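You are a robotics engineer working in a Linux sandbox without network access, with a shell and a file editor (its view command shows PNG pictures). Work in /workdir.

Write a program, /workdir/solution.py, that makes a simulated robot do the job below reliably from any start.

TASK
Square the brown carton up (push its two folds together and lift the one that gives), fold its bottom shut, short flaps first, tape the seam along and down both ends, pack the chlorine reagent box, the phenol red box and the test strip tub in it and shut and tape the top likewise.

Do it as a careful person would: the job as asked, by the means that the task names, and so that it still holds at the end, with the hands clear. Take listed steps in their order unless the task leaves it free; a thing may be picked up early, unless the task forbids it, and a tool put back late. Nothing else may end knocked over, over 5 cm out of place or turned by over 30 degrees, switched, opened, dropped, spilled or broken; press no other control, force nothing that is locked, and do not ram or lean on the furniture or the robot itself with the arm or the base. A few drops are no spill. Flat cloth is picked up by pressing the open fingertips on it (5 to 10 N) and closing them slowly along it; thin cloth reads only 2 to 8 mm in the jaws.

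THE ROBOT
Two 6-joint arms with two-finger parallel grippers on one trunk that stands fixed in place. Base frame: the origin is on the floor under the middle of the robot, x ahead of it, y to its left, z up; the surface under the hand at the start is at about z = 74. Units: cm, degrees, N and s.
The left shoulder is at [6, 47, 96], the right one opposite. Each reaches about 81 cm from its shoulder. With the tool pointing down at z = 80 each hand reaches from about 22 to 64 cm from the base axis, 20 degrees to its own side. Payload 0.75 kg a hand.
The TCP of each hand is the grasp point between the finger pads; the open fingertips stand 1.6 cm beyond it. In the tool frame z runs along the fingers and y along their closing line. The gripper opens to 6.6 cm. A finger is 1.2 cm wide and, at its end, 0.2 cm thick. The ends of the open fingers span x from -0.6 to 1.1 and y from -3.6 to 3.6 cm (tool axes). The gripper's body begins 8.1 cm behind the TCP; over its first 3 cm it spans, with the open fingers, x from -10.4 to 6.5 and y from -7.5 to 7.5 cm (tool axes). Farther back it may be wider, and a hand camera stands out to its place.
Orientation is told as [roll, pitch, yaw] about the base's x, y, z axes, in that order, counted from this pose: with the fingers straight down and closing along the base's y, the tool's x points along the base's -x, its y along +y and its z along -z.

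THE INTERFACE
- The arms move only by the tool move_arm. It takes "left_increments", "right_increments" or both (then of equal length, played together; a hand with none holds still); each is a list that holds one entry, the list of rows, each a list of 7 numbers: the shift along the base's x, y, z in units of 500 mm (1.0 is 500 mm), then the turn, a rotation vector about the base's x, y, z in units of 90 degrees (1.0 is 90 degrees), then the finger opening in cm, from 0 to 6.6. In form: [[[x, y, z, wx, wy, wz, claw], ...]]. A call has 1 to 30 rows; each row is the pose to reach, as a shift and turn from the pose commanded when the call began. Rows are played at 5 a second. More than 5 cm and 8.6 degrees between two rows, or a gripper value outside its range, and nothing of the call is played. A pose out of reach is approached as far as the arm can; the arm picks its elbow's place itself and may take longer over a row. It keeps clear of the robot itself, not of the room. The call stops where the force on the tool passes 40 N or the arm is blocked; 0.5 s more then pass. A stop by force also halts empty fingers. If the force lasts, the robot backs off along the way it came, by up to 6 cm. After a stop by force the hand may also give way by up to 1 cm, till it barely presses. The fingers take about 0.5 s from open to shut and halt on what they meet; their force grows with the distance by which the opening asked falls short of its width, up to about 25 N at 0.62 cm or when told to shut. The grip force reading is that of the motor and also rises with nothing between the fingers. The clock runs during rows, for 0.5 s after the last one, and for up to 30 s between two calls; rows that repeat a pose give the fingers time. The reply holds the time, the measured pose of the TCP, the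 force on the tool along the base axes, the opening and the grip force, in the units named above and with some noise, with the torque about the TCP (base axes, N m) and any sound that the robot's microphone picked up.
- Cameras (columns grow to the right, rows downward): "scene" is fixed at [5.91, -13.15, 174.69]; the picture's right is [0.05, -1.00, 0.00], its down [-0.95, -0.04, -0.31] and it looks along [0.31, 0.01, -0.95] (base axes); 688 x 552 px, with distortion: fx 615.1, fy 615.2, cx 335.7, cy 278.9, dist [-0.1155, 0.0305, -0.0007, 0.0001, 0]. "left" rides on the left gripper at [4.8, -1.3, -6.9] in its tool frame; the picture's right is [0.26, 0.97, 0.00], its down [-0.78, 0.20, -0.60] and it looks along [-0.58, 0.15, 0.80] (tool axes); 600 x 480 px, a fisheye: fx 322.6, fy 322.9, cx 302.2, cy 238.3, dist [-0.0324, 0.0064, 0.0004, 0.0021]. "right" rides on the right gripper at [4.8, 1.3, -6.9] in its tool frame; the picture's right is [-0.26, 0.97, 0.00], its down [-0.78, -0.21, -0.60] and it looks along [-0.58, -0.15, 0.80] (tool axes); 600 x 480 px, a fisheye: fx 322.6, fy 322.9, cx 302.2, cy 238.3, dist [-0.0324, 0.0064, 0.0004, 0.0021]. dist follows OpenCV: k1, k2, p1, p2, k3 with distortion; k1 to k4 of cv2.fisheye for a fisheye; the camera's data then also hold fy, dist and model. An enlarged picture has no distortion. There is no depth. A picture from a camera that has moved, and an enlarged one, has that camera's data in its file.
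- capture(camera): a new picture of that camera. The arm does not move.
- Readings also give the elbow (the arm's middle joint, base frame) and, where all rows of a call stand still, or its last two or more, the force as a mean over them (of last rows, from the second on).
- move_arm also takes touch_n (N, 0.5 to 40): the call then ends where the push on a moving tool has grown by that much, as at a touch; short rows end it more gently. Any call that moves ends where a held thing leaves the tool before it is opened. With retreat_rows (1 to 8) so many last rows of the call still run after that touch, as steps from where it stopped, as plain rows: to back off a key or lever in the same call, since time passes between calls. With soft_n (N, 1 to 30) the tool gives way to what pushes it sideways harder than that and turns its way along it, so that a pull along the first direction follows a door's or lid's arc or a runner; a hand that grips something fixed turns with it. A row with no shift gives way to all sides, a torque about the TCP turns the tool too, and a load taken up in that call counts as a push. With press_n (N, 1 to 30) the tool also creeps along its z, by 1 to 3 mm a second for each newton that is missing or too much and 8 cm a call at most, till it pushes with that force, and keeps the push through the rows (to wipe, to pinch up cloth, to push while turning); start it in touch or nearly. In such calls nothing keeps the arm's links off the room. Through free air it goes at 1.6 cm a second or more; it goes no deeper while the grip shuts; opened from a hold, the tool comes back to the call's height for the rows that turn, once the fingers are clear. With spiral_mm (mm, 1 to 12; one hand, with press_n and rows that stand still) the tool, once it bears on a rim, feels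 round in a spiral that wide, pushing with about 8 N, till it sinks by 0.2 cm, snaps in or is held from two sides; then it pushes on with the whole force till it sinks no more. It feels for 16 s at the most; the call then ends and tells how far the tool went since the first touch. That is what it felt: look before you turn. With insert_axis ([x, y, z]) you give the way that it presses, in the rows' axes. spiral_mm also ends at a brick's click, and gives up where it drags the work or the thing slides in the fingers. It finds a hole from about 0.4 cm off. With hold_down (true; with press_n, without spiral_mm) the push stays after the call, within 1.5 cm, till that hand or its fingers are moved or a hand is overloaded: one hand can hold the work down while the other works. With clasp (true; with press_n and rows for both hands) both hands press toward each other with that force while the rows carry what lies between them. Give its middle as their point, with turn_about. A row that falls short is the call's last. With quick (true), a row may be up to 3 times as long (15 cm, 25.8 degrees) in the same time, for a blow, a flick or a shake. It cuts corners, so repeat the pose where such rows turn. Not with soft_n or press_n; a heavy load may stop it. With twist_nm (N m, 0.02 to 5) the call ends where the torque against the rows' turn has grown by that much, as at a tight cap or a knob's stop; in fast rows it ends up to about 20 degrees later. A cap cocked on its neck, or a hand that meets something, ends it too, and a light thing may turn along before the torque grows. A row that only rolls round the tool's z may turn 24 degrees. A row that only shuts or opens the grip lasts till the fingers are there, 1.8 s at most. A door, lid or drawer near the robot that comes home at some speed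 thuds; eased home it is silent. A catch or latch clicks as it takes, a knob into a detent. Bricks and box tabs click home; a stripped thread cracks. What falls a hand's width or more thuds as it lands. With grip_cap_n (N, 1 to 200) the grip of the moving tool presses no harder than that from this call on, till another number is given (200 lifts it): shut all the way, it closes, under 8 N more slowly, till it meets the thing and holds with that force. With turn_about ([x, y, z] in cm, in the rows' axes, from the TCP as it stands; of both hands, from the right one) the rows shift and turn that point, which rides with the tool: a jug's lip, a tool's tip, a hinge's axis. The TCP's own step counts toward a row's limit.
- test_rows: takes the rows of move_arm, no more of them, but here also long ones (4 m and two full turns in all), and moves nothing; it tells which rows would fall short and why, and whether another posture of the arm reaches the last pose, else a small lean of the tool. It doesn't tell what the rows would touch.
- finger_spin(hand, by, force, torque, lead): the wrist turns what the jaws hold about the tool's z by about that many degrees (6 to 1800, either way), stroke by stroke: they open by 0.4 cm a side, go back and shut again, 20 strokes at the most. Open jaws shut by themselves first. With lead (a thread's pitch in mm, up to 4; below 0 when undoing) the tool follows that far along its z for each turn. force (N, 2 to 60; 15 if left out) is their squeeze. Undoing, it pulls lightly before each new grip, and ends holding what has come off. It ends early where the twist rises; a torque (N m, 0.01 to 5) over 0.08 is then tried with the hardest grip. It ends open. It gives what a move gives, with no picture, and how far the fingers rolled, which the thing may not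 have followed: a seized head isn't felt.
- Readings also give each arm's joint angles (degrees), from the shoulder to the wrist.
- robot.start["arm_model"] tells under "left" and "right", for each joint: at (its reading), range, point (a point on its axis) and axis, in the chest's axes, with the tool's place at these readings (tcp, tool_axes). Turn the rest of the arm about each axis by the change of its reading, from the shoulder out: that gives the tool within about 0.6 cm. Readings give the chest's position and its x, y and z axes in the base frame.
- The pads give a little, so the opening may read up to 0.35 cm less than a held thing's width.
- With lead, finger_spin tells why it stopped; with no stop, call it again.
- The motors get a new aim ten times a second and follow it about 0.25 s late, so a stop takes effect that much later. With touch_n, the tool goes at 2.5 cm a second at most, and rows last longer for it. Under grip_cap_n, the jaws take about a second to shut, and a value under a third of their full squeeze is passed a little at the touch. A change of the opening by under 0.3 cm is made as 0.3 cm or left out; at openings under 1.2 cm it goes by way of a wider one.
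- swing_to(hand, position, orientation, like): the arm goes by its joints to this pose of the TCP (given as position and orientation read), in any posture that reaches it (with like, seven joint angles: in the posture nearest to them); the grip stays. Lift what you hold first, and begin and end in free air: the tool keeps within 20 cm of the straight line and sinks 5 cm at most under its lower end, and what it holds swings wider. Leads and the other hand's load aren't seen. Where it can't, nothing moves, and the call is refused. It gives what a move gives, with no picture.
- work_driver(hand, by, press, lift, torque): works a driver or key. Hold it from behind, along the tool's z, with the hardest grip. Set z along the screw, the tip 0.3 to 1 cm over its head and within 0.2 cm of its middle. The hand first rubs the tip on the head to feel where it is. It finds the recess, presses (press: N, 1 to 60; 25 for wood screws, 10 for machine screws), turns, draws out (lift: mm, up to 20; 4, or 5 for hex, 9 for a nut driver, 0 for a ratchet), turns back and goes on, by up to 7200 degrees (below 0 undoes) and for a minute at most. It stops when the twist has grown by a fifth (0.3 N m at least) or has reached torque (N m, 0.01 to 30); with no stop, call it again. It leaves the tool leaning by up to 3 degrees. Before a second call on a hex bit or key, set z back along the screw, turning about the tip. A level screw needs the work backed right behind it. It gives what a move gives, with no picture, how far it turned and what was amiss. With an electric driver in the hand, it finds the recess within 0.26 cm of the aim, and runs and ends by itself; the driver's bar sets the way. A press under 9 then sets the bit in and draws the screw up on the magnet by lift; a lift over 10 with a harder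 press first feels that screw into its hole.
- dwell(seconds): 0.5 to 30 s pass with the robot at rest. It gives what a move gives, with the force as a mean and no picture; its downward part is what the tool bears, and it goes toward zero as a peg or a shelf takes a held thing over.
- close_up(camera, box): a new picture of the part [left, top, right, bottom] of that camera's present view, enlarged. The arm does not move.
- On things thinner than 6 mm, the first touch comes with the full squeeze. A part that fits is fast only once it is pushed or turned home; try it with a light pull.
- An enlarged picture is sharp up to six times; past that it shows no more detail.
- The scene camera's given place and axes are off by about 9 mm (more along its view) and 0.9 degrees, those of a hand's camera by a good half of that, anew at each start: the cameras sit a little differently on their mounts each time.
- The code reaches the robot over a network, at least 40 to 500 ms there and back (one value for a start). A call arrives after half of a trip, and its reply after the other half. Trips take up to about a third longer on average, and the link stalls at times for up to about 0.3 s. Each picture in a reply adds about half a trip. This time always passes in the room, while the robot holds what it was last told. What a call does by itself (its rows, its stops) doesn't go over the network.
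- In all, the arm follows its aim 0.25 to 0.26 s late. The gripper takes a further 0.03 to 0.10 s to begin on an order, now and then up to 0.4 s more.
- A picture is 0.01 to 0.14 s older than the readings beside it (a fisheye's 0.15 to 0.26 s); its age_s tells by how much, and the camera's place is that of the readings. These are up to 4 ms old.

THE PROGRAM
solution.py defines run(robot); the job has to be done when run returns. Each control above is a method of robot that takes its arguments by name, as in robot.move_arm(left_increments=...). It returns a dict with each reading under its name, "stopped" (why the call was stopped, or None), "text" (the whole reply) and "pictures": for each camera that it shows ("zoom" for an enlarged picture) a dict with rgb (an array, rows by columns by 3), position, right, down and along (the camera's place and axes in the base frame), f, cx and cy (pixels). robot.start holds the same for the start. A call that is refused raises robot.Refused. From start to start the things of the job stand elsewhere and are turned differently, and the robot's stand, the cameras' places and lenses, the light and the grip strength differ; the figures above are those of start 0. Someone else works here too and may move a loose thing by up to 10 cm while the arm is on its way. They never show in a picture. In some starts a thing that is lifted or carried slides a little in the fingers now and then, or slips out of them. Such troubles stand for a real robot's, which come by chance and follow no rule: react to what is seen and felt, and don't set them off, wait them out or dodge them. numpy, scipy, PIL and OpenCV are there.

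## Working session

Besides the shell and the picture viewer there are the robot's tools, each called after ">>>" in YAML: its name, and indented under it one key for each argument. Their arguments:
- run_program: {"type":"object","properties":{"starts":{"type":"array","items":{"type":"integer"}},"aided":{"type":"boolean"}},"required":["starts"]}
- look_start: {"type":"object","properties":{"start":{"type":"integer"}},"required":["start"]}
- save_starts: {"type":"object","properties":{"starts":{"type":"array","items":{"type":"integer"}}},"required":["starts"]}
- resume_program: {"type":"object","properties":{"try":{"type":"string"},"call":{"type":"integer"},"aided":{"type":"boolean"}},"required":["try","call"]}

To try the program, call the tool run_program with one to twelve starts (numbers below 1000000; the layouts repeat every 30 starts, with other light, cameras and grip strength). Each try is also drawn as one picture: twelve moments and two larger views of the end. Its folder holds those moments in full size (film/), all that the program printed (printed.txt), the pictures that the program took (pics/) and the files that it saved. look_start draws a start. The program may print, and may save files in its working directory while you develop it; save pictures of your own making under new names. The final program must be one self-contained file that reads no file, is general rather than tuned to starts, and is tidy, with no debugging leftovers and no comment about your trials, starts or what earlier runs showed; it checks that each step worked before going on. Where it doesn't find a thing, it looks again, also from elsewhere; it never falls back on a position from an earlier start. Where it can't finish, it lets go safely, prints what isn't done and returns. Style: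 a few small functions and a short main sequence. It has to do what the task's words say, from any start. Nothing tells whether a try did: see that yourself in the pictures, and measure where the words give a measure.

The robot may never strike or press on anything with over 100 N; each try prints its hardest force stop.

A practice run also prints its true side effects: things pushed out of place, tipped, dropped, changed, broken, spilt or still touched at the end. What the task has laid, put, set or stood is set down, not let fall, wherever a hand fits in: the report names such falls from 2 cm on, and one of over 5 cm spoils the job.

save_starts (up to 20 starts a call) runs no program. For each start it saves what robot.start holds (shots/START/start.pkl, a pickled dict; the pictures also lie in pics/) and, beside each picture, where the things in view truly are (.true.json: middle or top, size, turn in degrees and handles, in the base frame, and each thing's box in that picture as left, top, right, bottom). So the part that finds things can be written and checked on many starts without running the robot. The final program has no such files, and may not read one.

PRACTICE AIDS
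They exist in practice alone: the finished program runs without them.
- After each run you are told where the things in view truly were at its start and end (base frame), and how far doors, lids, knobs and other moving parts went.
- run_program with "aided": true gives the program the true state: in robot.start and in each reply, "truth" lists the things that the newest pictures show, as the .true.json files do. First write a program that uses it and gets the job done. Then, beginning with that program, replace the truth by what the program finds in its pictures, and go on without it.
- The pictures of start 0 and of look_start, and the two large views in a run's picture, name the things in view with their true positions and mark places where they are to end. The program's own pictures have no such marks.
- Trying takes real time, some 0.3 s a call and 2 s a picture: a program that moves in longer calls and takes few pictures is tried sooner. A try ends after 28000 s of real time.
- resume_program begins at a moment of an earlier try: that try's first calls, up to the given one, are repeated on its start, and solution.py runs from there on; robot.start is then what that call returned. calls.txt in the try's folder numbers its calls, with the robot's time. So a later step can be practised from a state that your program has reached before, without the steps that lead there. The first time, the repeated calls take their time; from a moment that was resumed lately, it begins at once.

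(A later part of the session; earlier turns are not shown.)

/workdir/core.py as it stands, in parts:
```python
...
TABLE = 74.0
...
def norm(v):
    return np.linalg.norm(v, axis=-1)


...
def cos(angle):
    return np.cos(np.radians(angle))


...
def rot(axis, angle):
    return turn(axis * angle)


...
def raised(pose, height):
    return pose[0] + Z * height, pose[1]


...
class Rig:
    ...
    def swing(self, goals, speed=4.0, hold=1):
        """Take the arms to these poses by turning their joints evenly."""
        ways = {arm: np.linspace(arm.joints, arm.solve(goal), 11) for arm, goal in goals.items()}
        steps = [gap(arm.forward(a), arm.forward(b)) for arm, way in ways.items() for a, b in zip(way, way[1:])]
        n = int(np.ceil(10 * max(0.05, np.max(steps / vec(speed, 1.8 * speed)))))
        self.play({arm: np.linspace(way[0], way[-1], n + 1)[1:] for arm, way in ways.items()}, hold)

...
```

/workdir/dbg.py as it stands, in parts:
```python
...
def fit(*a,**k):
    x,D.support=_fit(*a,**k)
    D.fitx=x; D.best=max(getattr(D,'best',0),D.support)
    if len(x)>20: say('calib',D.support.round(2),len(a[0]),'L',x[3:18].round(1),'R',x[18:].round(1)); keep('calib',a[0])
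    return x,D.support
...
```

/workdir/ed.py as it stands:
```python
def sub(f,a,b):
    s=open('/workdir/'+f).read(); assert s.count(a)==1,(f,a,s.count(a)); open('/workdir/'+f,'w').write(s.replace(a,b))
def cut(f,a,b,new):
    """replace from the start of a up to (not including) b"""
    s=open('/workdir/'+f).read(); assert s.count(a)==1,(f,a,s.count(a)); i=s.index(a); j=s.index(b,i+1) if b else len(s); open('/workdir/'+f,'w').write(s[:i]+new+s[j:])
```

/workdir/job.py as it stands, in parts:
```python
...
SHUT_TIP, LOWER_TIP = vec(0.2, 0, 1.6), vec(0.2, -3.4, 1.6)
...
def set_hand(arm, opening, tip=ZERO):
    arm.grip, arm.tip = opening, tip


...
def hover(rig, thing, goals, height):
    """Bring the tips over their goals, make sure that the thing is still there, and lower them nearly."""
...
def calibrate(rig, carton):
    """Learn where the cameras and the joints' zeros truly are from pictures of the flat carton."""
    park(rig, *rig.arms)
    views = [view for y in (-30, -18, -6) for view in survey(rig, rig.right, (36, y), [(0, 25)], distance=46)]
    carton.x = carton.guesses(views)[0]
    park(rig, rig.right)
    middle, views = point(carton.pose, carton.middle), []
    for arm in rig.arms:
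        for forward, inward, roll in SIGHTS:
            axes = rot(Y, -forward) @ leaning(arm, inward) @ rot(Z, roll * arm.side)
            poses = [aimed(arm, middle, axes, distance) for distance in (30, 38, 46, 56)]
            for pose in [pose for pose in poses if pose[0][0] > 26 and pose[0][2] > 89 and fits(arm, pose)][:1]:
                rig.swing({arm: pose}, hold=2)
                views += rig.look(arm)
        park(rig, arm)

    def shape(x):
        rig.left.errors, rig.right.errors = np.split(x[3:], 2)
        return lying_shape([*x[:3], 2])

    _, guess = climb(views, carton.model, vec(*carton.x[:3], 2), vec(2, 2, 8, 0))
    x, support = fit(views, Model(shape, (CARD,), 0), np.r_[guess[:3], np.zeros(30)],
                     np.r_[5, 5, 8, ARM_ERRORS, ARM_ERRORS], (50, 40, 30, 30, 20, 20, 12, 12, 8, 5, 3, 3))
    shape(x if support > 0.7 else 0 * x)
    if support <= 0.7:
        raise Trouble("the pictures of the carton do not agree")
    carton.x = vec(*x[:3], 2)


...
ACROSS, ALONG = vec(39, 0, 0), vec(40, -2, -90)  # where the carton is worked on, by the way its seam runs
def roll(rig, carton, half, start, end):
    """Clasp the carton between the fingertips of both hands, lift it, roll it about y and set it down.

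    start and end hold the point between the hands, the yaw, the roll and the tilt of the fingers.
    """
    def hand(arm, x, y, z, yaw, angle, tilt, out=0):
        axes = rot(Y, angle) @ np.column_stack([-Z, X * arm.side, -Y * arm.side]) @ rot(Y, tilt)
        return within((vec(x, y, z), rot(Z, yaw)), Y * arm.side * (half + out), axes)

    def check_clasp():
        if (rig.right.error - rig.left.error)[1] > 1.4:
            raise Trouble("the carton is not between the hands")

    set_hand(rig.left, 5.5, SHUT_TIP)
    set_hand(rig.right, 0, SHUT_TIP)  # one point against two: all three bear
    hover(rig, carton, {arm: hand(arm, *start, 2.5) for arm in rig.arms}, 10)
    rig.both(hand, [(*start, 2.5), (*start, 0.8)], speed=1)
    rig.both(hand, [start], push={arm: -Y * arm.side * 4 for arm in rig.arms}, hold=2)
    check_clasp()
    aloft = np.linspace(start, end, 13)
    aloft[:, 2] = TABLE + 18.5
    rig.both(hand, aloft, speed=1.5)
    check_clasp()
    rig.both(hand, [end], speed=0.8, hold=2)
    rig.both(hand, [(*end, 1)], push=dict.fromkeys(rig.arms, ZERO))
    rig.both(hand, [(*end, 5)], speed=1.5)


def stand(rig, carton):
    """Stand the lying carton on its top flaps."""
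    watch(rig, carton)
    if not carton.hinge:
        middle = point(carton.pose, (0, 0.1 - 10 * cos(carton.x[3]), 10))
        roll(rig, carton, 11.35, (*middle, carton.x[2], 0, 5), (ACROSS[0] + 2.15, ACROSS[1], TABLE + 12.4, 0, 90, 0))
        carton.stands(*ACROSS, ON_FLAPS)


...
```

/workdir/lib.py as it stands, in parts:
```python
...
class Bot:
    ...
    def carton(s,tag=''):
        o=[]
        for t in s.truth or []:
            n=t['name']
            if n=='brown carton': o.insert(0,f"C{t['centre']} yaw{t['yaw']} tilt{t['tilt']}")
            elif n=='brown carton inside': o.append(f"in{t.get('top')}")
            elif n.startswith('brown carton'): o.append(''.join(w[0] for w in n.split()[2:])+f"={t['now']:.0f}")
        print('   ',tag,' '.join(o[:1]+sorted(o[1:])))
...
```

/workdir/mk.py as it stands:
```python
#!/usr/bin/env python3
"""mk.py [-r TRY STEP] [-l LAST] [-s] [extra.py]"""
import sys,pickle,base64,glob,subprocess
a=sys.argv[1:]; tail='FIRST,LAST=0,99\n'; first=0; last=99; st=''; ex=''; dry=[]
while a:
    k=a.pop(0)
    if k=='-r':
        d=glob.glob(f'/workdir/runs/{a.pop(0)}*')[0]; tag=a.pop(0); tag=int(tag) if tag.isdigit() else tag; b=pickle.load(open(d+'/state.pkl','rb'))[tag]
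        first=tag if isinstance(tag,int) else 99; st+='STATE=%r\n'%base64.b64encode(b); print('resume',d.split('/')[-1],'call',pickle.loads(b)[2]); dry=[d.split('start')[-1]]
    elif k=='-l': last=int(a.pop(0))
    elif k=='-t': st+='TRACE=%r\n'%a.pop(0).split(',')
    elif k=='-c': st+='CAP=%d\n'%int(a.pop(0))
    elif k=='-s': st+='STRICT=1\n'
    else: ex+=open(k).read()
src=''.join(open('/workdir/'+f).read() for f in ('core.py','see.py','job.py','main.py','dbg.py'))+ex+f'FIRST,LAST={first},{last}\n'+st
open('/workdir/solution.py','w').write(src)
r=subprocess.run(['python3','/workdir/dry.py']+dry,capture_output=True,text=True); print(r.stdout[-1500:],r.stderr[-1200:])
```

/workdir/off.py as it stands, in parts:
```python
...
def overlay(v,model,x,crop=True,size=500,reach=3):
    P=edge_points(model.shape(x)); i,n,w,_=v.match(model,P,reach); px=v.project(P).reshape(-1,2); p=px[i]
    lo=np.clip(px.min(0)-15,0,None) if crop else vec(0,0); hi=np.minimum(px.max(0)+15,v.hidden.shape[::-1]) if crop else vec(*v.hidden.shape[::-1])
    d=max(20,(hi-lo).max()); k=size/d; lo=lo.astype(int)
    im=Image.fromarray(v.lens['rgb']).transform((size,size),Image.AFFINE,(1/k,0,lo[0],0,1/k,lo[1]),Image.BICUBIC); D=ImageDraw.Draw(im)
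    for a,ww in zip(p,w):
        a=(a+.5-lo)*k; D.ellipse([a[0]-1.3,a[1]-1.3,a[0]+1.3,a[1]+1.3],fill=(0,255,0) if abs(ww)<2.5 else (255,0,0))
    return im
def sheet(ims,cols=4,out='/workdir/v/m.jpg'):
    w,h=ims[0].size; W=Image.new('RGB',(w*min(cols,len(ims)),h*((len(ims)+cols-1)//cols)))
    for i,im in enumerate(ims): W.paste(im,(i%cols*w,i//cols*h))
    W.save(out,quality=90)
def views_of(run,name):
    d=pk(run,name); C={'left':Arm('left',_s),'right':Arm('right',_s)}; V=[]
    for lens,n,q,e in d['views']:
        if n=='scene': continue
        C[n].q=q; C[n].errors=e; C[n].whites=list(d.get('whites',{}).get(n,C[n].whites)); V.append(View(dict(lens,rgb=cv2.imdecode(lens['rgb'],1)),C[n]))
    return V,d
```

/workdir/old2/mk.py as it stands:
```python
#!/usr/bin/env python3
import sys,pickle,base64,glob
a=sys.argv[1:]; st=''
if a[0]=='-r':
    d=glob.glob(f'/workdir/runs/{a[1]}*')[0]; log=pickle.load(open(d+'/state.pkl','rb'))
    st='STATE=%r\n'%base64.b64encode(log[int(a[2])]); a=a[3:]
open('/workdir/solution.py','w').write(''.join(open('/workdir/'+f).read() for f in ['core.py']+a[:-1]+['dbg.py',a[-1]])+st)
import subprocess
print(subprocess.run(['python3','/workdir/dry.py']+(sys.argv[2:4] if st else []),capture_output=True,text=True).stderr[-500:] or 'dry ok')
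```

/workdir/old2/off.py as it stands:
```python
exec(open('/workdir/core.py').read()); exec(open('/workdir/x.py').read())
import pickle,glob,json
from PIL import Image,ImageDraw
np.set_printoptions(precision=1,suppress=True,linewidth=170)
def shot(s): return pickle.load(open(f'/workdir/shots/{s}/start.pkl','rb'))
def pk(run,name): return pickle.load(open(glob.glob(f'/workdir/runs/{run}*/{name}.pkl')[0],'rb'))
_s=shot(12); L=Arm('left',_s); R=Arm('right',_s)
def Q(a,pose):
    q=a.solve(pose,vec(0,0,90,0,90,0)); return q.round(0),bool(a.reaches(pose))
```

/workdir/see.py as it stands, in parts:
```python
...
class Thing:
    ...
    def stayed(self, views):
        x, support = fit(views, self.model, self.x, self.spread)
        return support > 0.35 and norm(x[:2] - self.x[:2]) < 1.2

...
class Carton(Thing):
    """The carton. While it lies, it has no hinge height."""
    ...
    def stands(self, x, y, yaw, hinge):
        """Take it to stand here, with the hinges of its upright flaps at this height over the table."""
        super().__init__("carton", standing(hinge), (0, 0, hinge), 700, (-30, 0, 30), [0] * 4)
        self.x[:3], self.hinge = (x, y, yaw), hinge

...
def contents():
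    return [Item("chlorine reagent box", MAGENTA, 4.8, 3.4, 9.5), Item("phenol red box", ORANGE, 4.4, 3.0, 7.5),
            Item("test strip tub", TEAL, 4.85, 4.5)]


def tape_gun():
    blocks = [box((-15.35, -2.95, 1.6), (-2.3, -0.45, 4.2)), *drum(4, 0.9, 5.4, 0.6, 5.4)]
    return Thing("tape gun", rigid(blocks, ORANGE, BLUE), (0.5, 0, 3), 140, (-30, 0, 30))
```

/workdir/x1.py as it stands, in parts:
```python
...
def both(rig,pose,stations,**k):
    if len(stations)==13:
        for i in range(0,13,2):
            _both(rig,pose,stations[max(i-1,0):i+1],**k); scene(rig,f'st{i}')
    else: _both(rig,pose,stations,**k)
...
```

View /workdir/v/m.jpg

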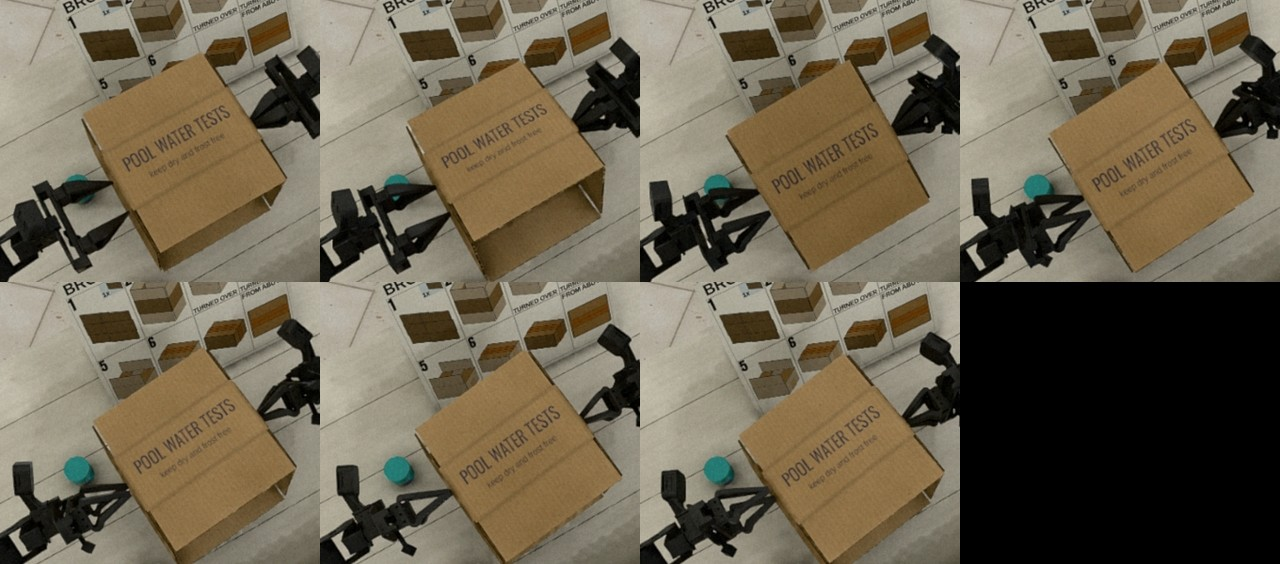

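```bash
cd /workdir && python3 - <<'E'
from ed import *
sub('job.py','''    set_hand(rig.left, 5.5, SHUT_TIP)
    set_hand(rig.right, 0, SHUT_TIP)  # one point against two: all three bear
''','''    for arm in rig.arms:
        set_hand(arm, 0, SHUT_TIP)
''')
sub('job.py','''    start and end hold the point between the hands, the yaw, the roll and the tilt of the fingers.
''','''    start and end hold the point between the hands, the yaw, the roll and the tilt of the fingers.
    The carton can pivot on the fingertips, so that point is one from which it hangs as it is to stand.
''')
sub('job.py','TABLE + 18.5','TABLE + 19.5')
sub('job.py','''(0, 0.1 - 10 * cos(carton.x[3]), 10))
        roll(rig, carton, 11.35, (*middle, carton.x[2], 0, 5), (ACROSS[0] + 2.15, ACROSS[1], TABLE + 12.4, 0, 90, 0))''','''(-3.6, 0.1 - 7.85 * cos(carton.x[3]), 7.85))
        roll(rig, carton, 11.35, (*middle, carton.x[2], 0, 15), (*ACROSS[:2], TABLE + 16.1, 0, 90, 0))''')
E
python3 mk.py -r 072_start12 4 -s -c 130 -t roll,swivel,fold_short_flaps,fold_long_flaps; python3 -c "
from off import *
for t in (15,-15): print(rot(Y,0)@np.column_stack([-Z,X,-Y])@rot(Y,t))"
```

```text
resume 072_start12 call 224
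12 dry ['[262] == end t=0']
 
[[ 0.    1.    0.  ]
 [ 0.26  0.   -0.97]
 [-0.97  0.   -0.26]]
[[ 0.    1.    0.  ]
 [-0.26  0.   -0.97]
 [-0.97  0.    0.26]]
```

>>> resume_program:
  try: "072_start12"
  call: 224
  aided: true

```text
start 12: the program ran to its end; ended at 421 s after 7 calls; force stops 0; side effects: none; picture: runs/075_start12/film.png
truly, at the start (base frame, cm): brown carton middle [36.0, -4.1, 74.2], turned -78.0 degrees; chlorine reagent box middle [42.6, 20.5, 75.7], turned -34.0 degrees; brown carton inside top [31.6, -5.0, 81.8], turned -78.0 degrees; phenol red box middle [31.6, 26.9, 75.5], turned 141.0 degrees; test strip tub middle [55.7, 16.3, 76.2], turned -112.0 degrees; brown carton left bottom flap middle [26.9, -2.5, 74.8], turned to 0.0 degrees (shut 90.0, open 0.0); brown carton left top flap middle [43.5, 1.1, 74.8], turned to 0.0 degrees (shut 90.0, open 0.0); brown carton front bottom flap middle [27.3, -6.0, 74.2], turned to 0.0 degrees (shut 90.0, open 0.0); brown carton left wall middle [35.2, -0.7, 74.8], turned to 2.0 degrees (shut 90.0, open 0.0); brown carton back bottom flap middle [30.5, -20.6, 75.1], turned to 0.0 degrees (shut 90.0, open 0.0); brown carton back wall middle [39.2, -18.7, 75.1], turned to 178.0 degrees (shut 90.0, open 0.0); brown carton front top flap middle [44.7, -2.2, 74.2], turned to 0.0 degrees (shut 90.0, open 0.0); brown carton back top flap middle [47.9, -16.8, 75.1], turned to 0.0 degrees (shut 90.0, open 0.0)
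truly, at the end (base frame, cm): brown carton middle [45.0, 0.8, 74.2], turned -89.0 degrees; chlorine reagent box middle [27.8, 16.3, 75.7], turned 0.0 degrees; phenol red box middle [27.8, 26.1, 75.5], turned -180.0 degrees; test strip tub middle [55.7, 19.0, 76.2], turned -113.0 degrees; brown carton right wall middle [45.2, -10.7, 81.9], turned to 87.4 degrees (shut 90.0, open 0.0); brown carton right bottom flap middle [36.7, -10.7, 81.8], turned to 1.2 degrees (shut 90.0, open 0.0); brown carton left wall middle [44.9, 11.7, 81.9], turned to 87.4 degrees (shut 90.0, open 0.0); brown carton left bottom flap middle [36.4, 11.5, 81.9], turned to 0.9 degrees (shut 90.0, open 0.0); brown carton back wall middle [45.1, 0.2, 89.5], turned to 92.6 degrees (shut 90.0, open 0.0); brown carton back bottom flap middle [36.2, 0.0, 89.6], turned to -0.8 degrees (shut 90.0, open 0.0); brown carton right top flap middle [53.7, -10.5, 81.8], turned to -0.0 degrees (shut 90.0, open 0.0); brown carton left top flap middle [53.3, 11.8, 81.9], turned to 0.3 degrees (shut 90.0, open 0.0); brown carton back top flap middle [53.9, 0.3, 89.5], turned to 0.0 degrees (shut 90.0, open 0.0); brown carton front bottom flap middle [36.2, 0.7, 74.2], turned to 0.0 degrees (shut 90.0, open 0.0); leaflet middle [71.4, -14.1, 87.3], turned -91.0 degrees; blue tape gun middle [39.7, -50.7, 76.9], turned 2.0 degrees
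truly, parts that move: brown carton left bottom flap turns from 90 (shut) to 0 (open) degrees: 0 at the start, 0 to 0.9 on the way, 0.9 at the end; brown carton left top flap turns from 90 (shut) to 0 (open) degrees: 0 at the start, 0 to 0.3 on the way, 0.3 at the end; brown carton front bottom flap turns from 90 (shut) to 0 (open) degrees: 0 at the start, 0 to 0 on the way, 0 at the end; brown carton left wall turns from 90 (shut) to 0 (open) degrees: 2 at the start, 2 to 87.4 on the way, 87.4 at the end; brown carton back bottom flap turns from 90 (shut) to 0 (open) degrees: 0 at the start, -0.8 to 0 on the way, -0.8 at the end; brown carton back wall turns from 90 (shut) to 0 (open) degrees: 178 at the start, 92.6 to 178 on the way, 92.6 at the end; brown carton front top flap turns from 90 (shut) to 0 (open) degrees: 0 at the start, 0 to 0 on the way, 0 at the end; brown carton back top flap turns from 90 (shut) to 0 (open) degrees: 0 at the start, 0 to 0 on the way, 0 at the end
```

```bash
cd /workdir && ./tr_ 075 140 400 200
```

```text
[224] == 4 stand the carton bottom up t=412
[228] find carton lr [44.4 0.8 1 87.4] err [-0.6 -0 0] s0.88 moved 0.0 W=87 bb=-1 lb=1 rb=1
[231] stayed False 0.59 [0 -1.5 4.2 5.3]
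[231] TROUBLE the carton was moved ['stand', 'roll', 'hover']
[231] L[40.4 14.3 91.9] e[-0.1 0 0] F[1 0 3] w0.0 R[41.1 -13.4 91.6] e[0.1 -0 -0.2] F[2 0 2] w0.0 C[45.0, 0.8, 74.2] y-89 t0 W=87 bb=-1 lb=1 rb=1
```

```bash
cd /workdir && cat > an26.py <<'E'
from off import *
import sys
ims=[]
for a in sys.argv[1:]:
    run,f=a.split(':'); V,d=views_of(run,f)
    th={t.name:t for t in [Carton(),*contents(),tape_gun()]}[d['name']]
    if d.get('hinge'): th.stands(0,0,0,d['hinge'])
    th.x=d['x']; x,s=fit(V,th.model,th.x,th.spread); sp=th.spread.copy(); sp[3:]=1e-3; x2,s2=fit(V,th.model,th.x,sp)
    print(a,th.x,'free',x-th.x,round(s,2),'rigid',(x2-th.x)[:3],round(s2,2))
    ims+=[overlay(v,th.model,x,crop=False,size=420) for v in V]
sheet(ims,3)
E
python3 an26.py 075:f0231 073:f0231 072:f0231
```

```text
075:f0231 [44.35  0.76  1.04 87.45] free [ 0.01 -1.26  4.32  4.26] 0.65 rigid [ 0.   -0.44  5.42] 0.66
073:f0231 [44.35  0.77  1.13 87.48] free [-0.04 -1.1  -2.57  5.5 ] 0.58 rigid [ 0.17  0.37 -7.3 ] 0.58
072:f0231 [44.34  0.84  1.06 87.36] free [ 0.   -0.84 -3.66  4.44] 0.5 rigid [ 0.22  0.37 -7.79] 0.53
```

View /workdir/v/m.jpg

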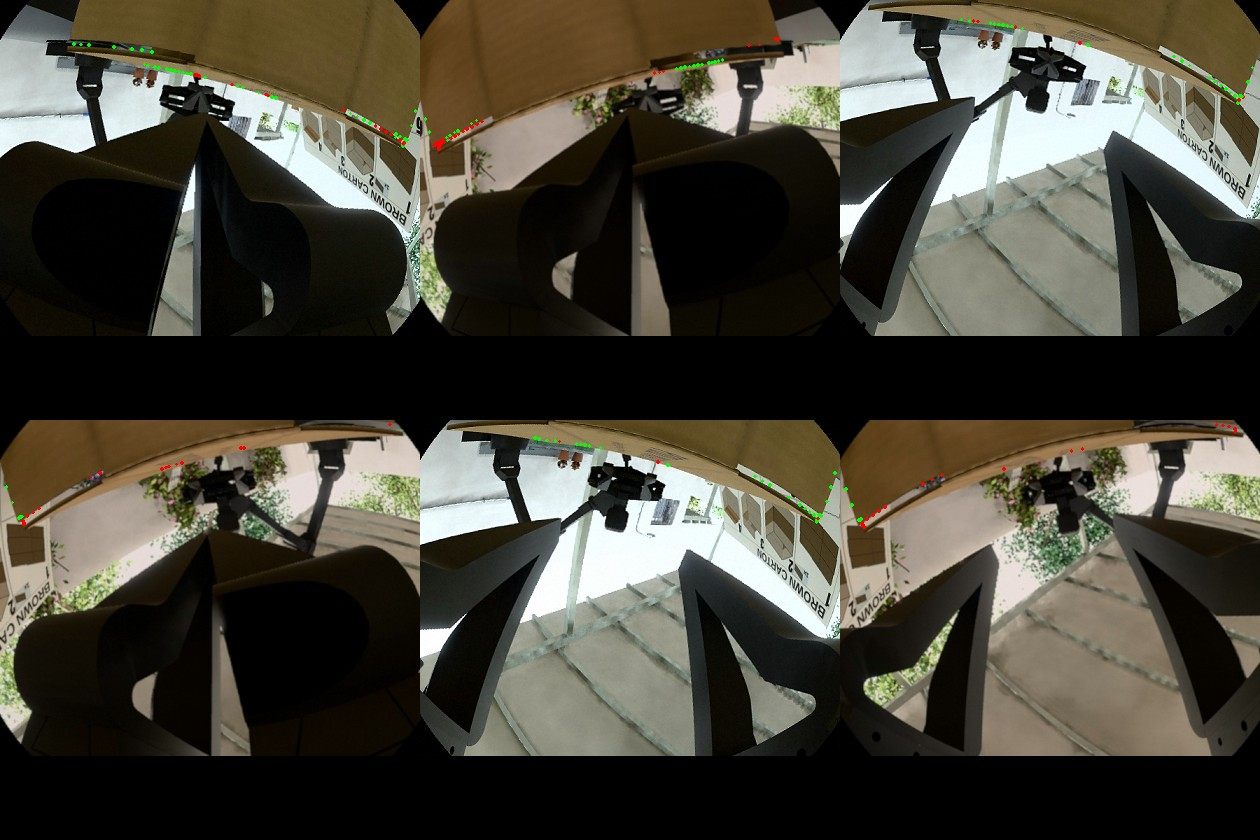

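```bash
cd /workdir && python3 - <<'E'
from ed import *
sub('job.py','''    hover(rig, carton, {arm: hand(arm, *start, 2.5) for arm in rig.arms}, 10)
    rig.both(hand, [(*start, 2.5), (*start, 0.8)], speed=1)
''','''    rig.swing({arm: raised(hand(arm, *start, 9), 10) for arm in rig.arms})
    hover(rig, carton, {arm: hand(arm, *start, 9) for arm in rig.arms}, 1.5)
    rig.both(hand, [(*start, 3), (*start, 0.8)], speed=1.5)
''')
sub('see.py','''        x, support = fit(views, self.model, self.x, self.spread)
        return support > 0.35 and norm(x[:2] - self.x[:2]) < 1.2''','''        x, support = fit(views, self.model, self.x, np.r_[self.spread[:3], np.ones(len(self.x) - 3)])
        return support > 0.35 and norm(x[:2] - self.x[:2]) < 1.4''')
E
python3 mk.py -r 072_start12 4 -s -c 130 -t roll,swivel,fold_short_flaps,fold_long_flaps
```

```text
resume 072_start12 call 224
12 dry ['[263] == end t=0']
 
```

>>> resume_program:
  try: "072_start12"
  call: 224
  aided: true

```text
start 12: the program ran to its end; ended at 578 s after 69 calls; force stops 0; side effects: none; picture: runs/076_start12/film.png
truly, at the start (base frame, cm): brown carton middle [36.0, -4.1, 74.2], turned -78.0 degrees; chlorine reagent box middle [42.6, 20.5, 75.7], turned -34.0 degrees; brown carton inside top [31.6, -5.0, 81.8], turned -78.0 degrees; phenol red box middle [31.6, 26.9, 75.5], turned 141.0 degrees; test strip tub middle [55.7, 16.3, 76.2], turned -112.0 degrees; brown carton left bottom flap middle [26.9, -2.5, 74.8], turned to 0.0 degrees (shut 90.0, open 0.0); brown carton left top flap middle [43.5, 1.1, 74.8], turned to 0.0 degrees (shut 90.0, open 0.0); brown carton front bottom flap middle [27.3, -6.0, 74.2], turned to 0.0 degrees (shut 90.0, open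 0.0); brown carton left wall middle [35.2, -0.7, 74.8], turned to 2.0 degrees (shut 90.0, open 0.0); brown carton back bottom flap middle [30.5, -20.6, 75.1], turned to 0.0 degrees (shut 90.0, open 0.0); brown carton back wall middle [39.2, -18.7, 75.1], turned to 178.0 degrees (shut 90.0, open 0.0); brown carton front top flap middle [44.7, -2.2, 74.2], turned to 0.0 degrees (shut 90.0, open 0.0); brown carton back top flap middle [47.9, -16.8, 75.1], turned to 0.0 degrees (shut 90.0, open 0.0)
truly, at the end (base frame, cm): brown carton middle [41.2, 6.8, 86.6], turned 177.0 degrees; chlorine reagent box middle [27.8, 16.3, 75.7], turned 0.0 degrees; brown carton inside top [40.8, -0.8, 91.1], turned 177.0 degrees; phenol red box middle [27.8, 26.1, 75.5], turned -180.0 degrees; test strip tub middle [55.7, 19.0, 76.2], turned -113.0 degrees; brown carton front bottom flap middle [41.1, 4.2, 94.5], turned to 43.4 degrees (shut 90.0, open 0.0); brown carton back bottom flap middle [40.2, -5.8, 94.4], turned to 44.3 degrees (shut 90.0, open 0.0); brown carton back wall middle [40.0, -8.5, 86.6], turned to 91.5 degrees (shut 90.0, open 0.0); brown carton right bottom flap middle [33.3, -0.5, 91.5], turned to 87.8 degrees (shut 90.0, open 0.0); brown carton left bottom flap middle [48.0, -1.1, 91.5], turned to 87.8 degrees (shut 90.0, open 0.0); brown carton right wall middle [29.5, -0.2, 86.6], turned to 88.5 degrees (shut 90.0, open 0.0); brown carton front top flap middle [41.2, 6.8, 77.8], turned to 0.5 degrees (shut 90.0, open 0.0); brown carton back top flap middle [40.0, -8.4, 77.8], turned to 1.9 degrees (shut 90.0, open 0.0); blue tape gun middle [39.7, -50.7, 76.9], turned 2.0 degrees; brown carton right top flap middle [29.5, -0.2, 78.2], turned to -0.0 degrees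 (shut 90.0, open 0.0)
truly, parts that move: brown carton left bottom flap turns from 90 (shut) to 0 (open) degrees: 0 at the start, 0 to 144.9 on the way, 87.8 at the end; brown carton left top flap turns from 90 (shut) to 0 (open) degrees: 0 at the start, 0 to 0.3 on the way, 0.3 at the end; brown carton front bottom flap turns from 90 (shut) to 0 (open) degrees: 0 at the start, -1.5 to 75 on the way, 43.4 at the end; brown carton left wall turns from 90 (shut) to 0 (open) degrees: 2 at the start, 2 to 88.5 on the way, 88.5 at the end; brown carton back bottom flap turns from 90 (shut) to 0 (open) degrees: 0 at the start, -1.4 to 83 on the way, 44.3 at the end; brown carton back wall turns from 90 (shut) to 0 (open) degrees: 178 at the start, 91.5 to 178 on the way, 91.5 at the end; brown carton front top flap turns from 90 (shut) to 0 (open) degrees: 0 at the start, 0 to 6.1 on the way, 0.5 at the end; brown carton back top flap turns from 90 (shut) to 0 (open) degrees: 0 at the start, -1.9 to 2.3 on the way, 1.9 at the end
```

```bash
cd /workdir && ./tr_ 076 140 400 200
```

```text
[224] == 4 stand the carton bottom up t=412
[228] find carton lr [44.4 0.7 1 87.5] err [-0.6 -0.1 0] s0.87 moved 0.0 W=87 bb=-1 lb=1 rb=1
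[233] roll:r(rig, carton, {ar| L[-3.72 20.01 9.63] e[-0.1 -0.1 0.3] F[-4 -0 3] w0.0 R[-3.53 -20.52 9.25] e[0.1 0.1 -0.1] F[-5 -1 3] w0.0 C [0.6 0.1 -0] z74.2 t0 W=87 bb=-1 lb=1 rb=1
[236] roll:both(hand, [(*star| L[-3.94 12 7.73] e[-0.3 0.1 -0.1] F[-6 3 5] w0.0 R[-3.83 -12.46 7.77] e[-0.2 -0.1 -0.1] F[-5 -3 4] w0.0 C [0.6 0.1 -0] z74.2 t0 W=87 bb=-1 lb=1 rb=1
[237] roll:both(hand, [start]| L[-3.79 11.13 7.72] e[-0.2 0 -0.1] F[-6 6 4] w0.0 R[-3.59 -11.6 7.78] e[0 -0 -0.1] F[-4 -6 5] w0.0 C [1 0.3 -0] z74.2 t0 W=87 bb=-1 lb=1 rb=1
[239] roll:both(hand, aloft, | L[-5.24 10.57 19.56] e[-0.1 -0.1 0.1] F[7 1 -7] w0.0 R[-5.54 -12.01 19.16] e[0 -0 -0.3] F[7 -1 -8] w0.0 C [-13.1 0.3 1] z91.9 t106 W=82 bb=-1 lb=1 rb=1
[240] roll:both(hand, [end], | L[-5.33 10.65 16.16] e[-0.2 -0.1 0.1] F[-6 8 6] w0.0 R[-5.5 -11.9 16.15] e[0.1 0.1 0.1] F[-4 -4 6] w0.0 C [-12.5 -0.2 2] z86.7 t90 W=86 bb=-1 bt=2 lb=1 rb=1
[241] roll:both(hand, [(*end,| L[-5.09 11.69 16.18] e[0.1 -0 0.1] F[6 -3 -7] w0.0 R[-5.48 -12.99 15.85] e[0.1 -0 -0.3] F[7 3 -7] w0.0 C [-12.5 -0.2 2] z86.6 t90 W=86 bb=-1 bt=1 lb=1 rb=1
[242] roll:both(hand, [(*end,| L[-5.02 15.58 16.24] e[0.1 -0.1 0.1] F[6 -1 -6] w0.0 R[-5.46 -16.97 15.95] e[0.2 0 -0.1] F[7 2 -7] w0.0 C [-12.5 -0.2 2] z86.6 t90 W=86 bb=-1 bt=1 lb=1 rb=1
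[242] == 5 fold the short bottom flaps t=442
[246] find carton lr [38.9 -0.2 2.9 -4.5 3.5 -0.6 -0.4] err [-0.7 -0.4 -0.2] s0.72 moved 0.3 W=86 bb=-1 bt=1 lb=1 rb=1
[249] stayed True 0.57 [0.1 0.4 -1.3 0 -0 0.1 0]
[250] fold_s:r(rig, carton, {ar| L[-0.01 13.53 22.78] e[-0 -0.1 -0] F[1 -1 3] w0.0 R[-0.11 -13.66 22.85] e[-0.1 0 0] F[1 1 4] w0.0 C [0.7 0.3 0.2] z86.6 t90 W=86 bb=-1 bt=1 lb=1 rb=1
[254] fold_s:both(finger, [*arc| L[-0.43 8.29 13.83] e[-0.4 -1.1 1.3] F[7 -13 6] w0.0 R[-0.39 -8.04 14.21] e[-0.4 1.3 1.7] F[8 12 9] w0.0 C [1.1 0.2 -0.6] z86.6 t90 W=87 bb=-1 bt=-1 fb=-2 ft=5 lb=145 
[256] fold_s:both(finger, [(3.5| L[-0.05 11.05 27.41] e[-0 -0.1 0.1] F[0 -2 -6] w0.0 R[-0.1 -11.14 27.34] e[-0.1 0 0] F[2 1 -4] w0.0 C [1.3 -0.4 -0.6] z86.6 t90 W=87 bb=-1 bt=1 fb=-2 ft=2 lb=96 rb=97
[260] find carton lr [39.7 -0.7 2.2 88 88 0.3 -3.6] err [-0.6 -0.1 -0.1] s0.64 moved 0.9 W=87 bb=-1 bt=1 fb=-2 ft=2 lb=96 rb=97
[260] == 6 fold the long bottom flaps t=495
[264] find carton lr [39.7 -0.7 2.3 88 88 0.4 -3.5] err [-0.6 -0.2 -0.1] s0.65 moved 0.0 W=87 bb=-1 bt=1 fb=-2 ft=2 lb=96 rb=97
[264] RANGE left [57 45 22 5 109 137] ['fold_long_flaps', 'swivel', 'hover', 'swing']
[268] swivel:r(rig, carton, {ar| L[-7.81 -0.14 25.34] e[-0.1 -0.1 0.3] F[10 -19 4] w5.0 C [0.6 0.1 0.1] z86.6 t90 W=87 bb=-1 bt=1 fb=-2 ft=2 lb=96 rb=97
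[272] swivel:go(arm, carton.at(| L[-7.58 0.08 23.44] e[0.1 0.1 -0.1] F[10 -19 3] w5.0 C [0.6 0.1 0.1] z86.6 t90 W=87 bb=-1 bt=1 fb=-2 ft=2 lb=96 rb=97
[273] swivel:clench(arm, 0, 15)| L[-7.55 0.2 23.48] e[0.1 0.2 -0] F[0 -0 0] w0.27 C [0.8 0.2 -0.2] z86.7 t90 W=87 bb=-1 bt=1 ft=1 lb=89 rb=91
[274] swivel:go(arm, *[raised(p| L[0.69 6.49 23.8] e[0.1 0.1 0.3] F[11 -14 3] w0.27 C [0.9 -0.8 87.7] z87.0 t91 W=87 bb=-1 bt=1 fb=-1 ft=1 lb=88 rb=87
[275] swivel:clench(arm, 5)| L[0.61 6.51 23.67] e[0 0.1 0.2] F[12 -14 3] w4.98 C [0.9 -0.5 87.5] z86.6 t90 W=87 bb=-1 bt=1 fb=-1 ft=1 lb=87 rb=87
[279] find carton lr [39.9 -1.2 -92.4 88 88 -1.8 -5.1] err [-0.7 -0.1 -2.1] s0.73 moved 0.8 W=87 bb=-1 bt=1 fb=-1 ft=1 lb=87 rb=87
[283] fold_l:r(rig, carton, {ar| L[-10.47 -0.04 22.43] e[-0.1 -0 0] F[0 0 4] R[10.24 0.09 23.83] e[-0.1 0.1 -0.2] F[2 -0 4] C [-0.1 0.7 2.1] z86.6 t90 W=87 bb=-1 bt=1 fb=-1 ft=1 lb=87 rb=87
[287] fold_l:both(finger, [star| L[-3.53 1.26 19.37] e[-0.4 1.3 1.3] F[5 -1 10] R[2.9 0.96 19.02] e[0.1 1 0.9] F[9 4 2] C [-0.5 1.3 -0.7] z86.6 t90 W=87 bb=78 bt=2 fb=69 lb=89 rb=89
[289] fold_l:both(finger, [(pla| L[-11.89 0.12 26.89] e[-0 0.1 -0] F[8 -6 -1] R[11.7 0.2 26.7] e[-0.1 0.2 -0.2] F[8 5 -2] C [-0.4 0.7 -0.9] z86.6 t90 W=88 bb=44 bt=2 fb=43 lb=88 rb=88
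[293] find carton lr [39.8 -0.5 -92.7 88 88 45.1 46.7] err [-0.9 0.4 0.6] s0.65 moved 0.8 W=88 bb=44 bt=2 fb=43 lb=88 rb=88
[293] == end t=577
```

```bash
cd /workdir && sed -i 's/crop=False,size=420/crop=True,size=420/' an26.py && python3 an26.py 076:f0246 076:f0260 076:f0293
```

```text
076:f0246 [39.  0.  0.  0.  0.  0.  0.] free [ 0.06 -0.09  3.62 -2.87  1.6   1.31  7.47] 0.68 rigid [-0.12  0.03  2.85] 0.71
076:f0260 [38.89 -0.23  2.87 88.   88.   -0.57 -0.38] free [ 0.83 -0.5  -0.5   0.    0.    1.36 -3.37] 0.58 rigid [ 0.75 -0.42 -0.79] 0.61
076:f0293 [ 39.95  -1.25 -92.4   88.    88.    48.    48.  ] free [-0.17  0.76 -0.38  0.    0.   -1.99 -1.53] 0.63 rigid [-0.17  0.78 -0.29] 0.63
```

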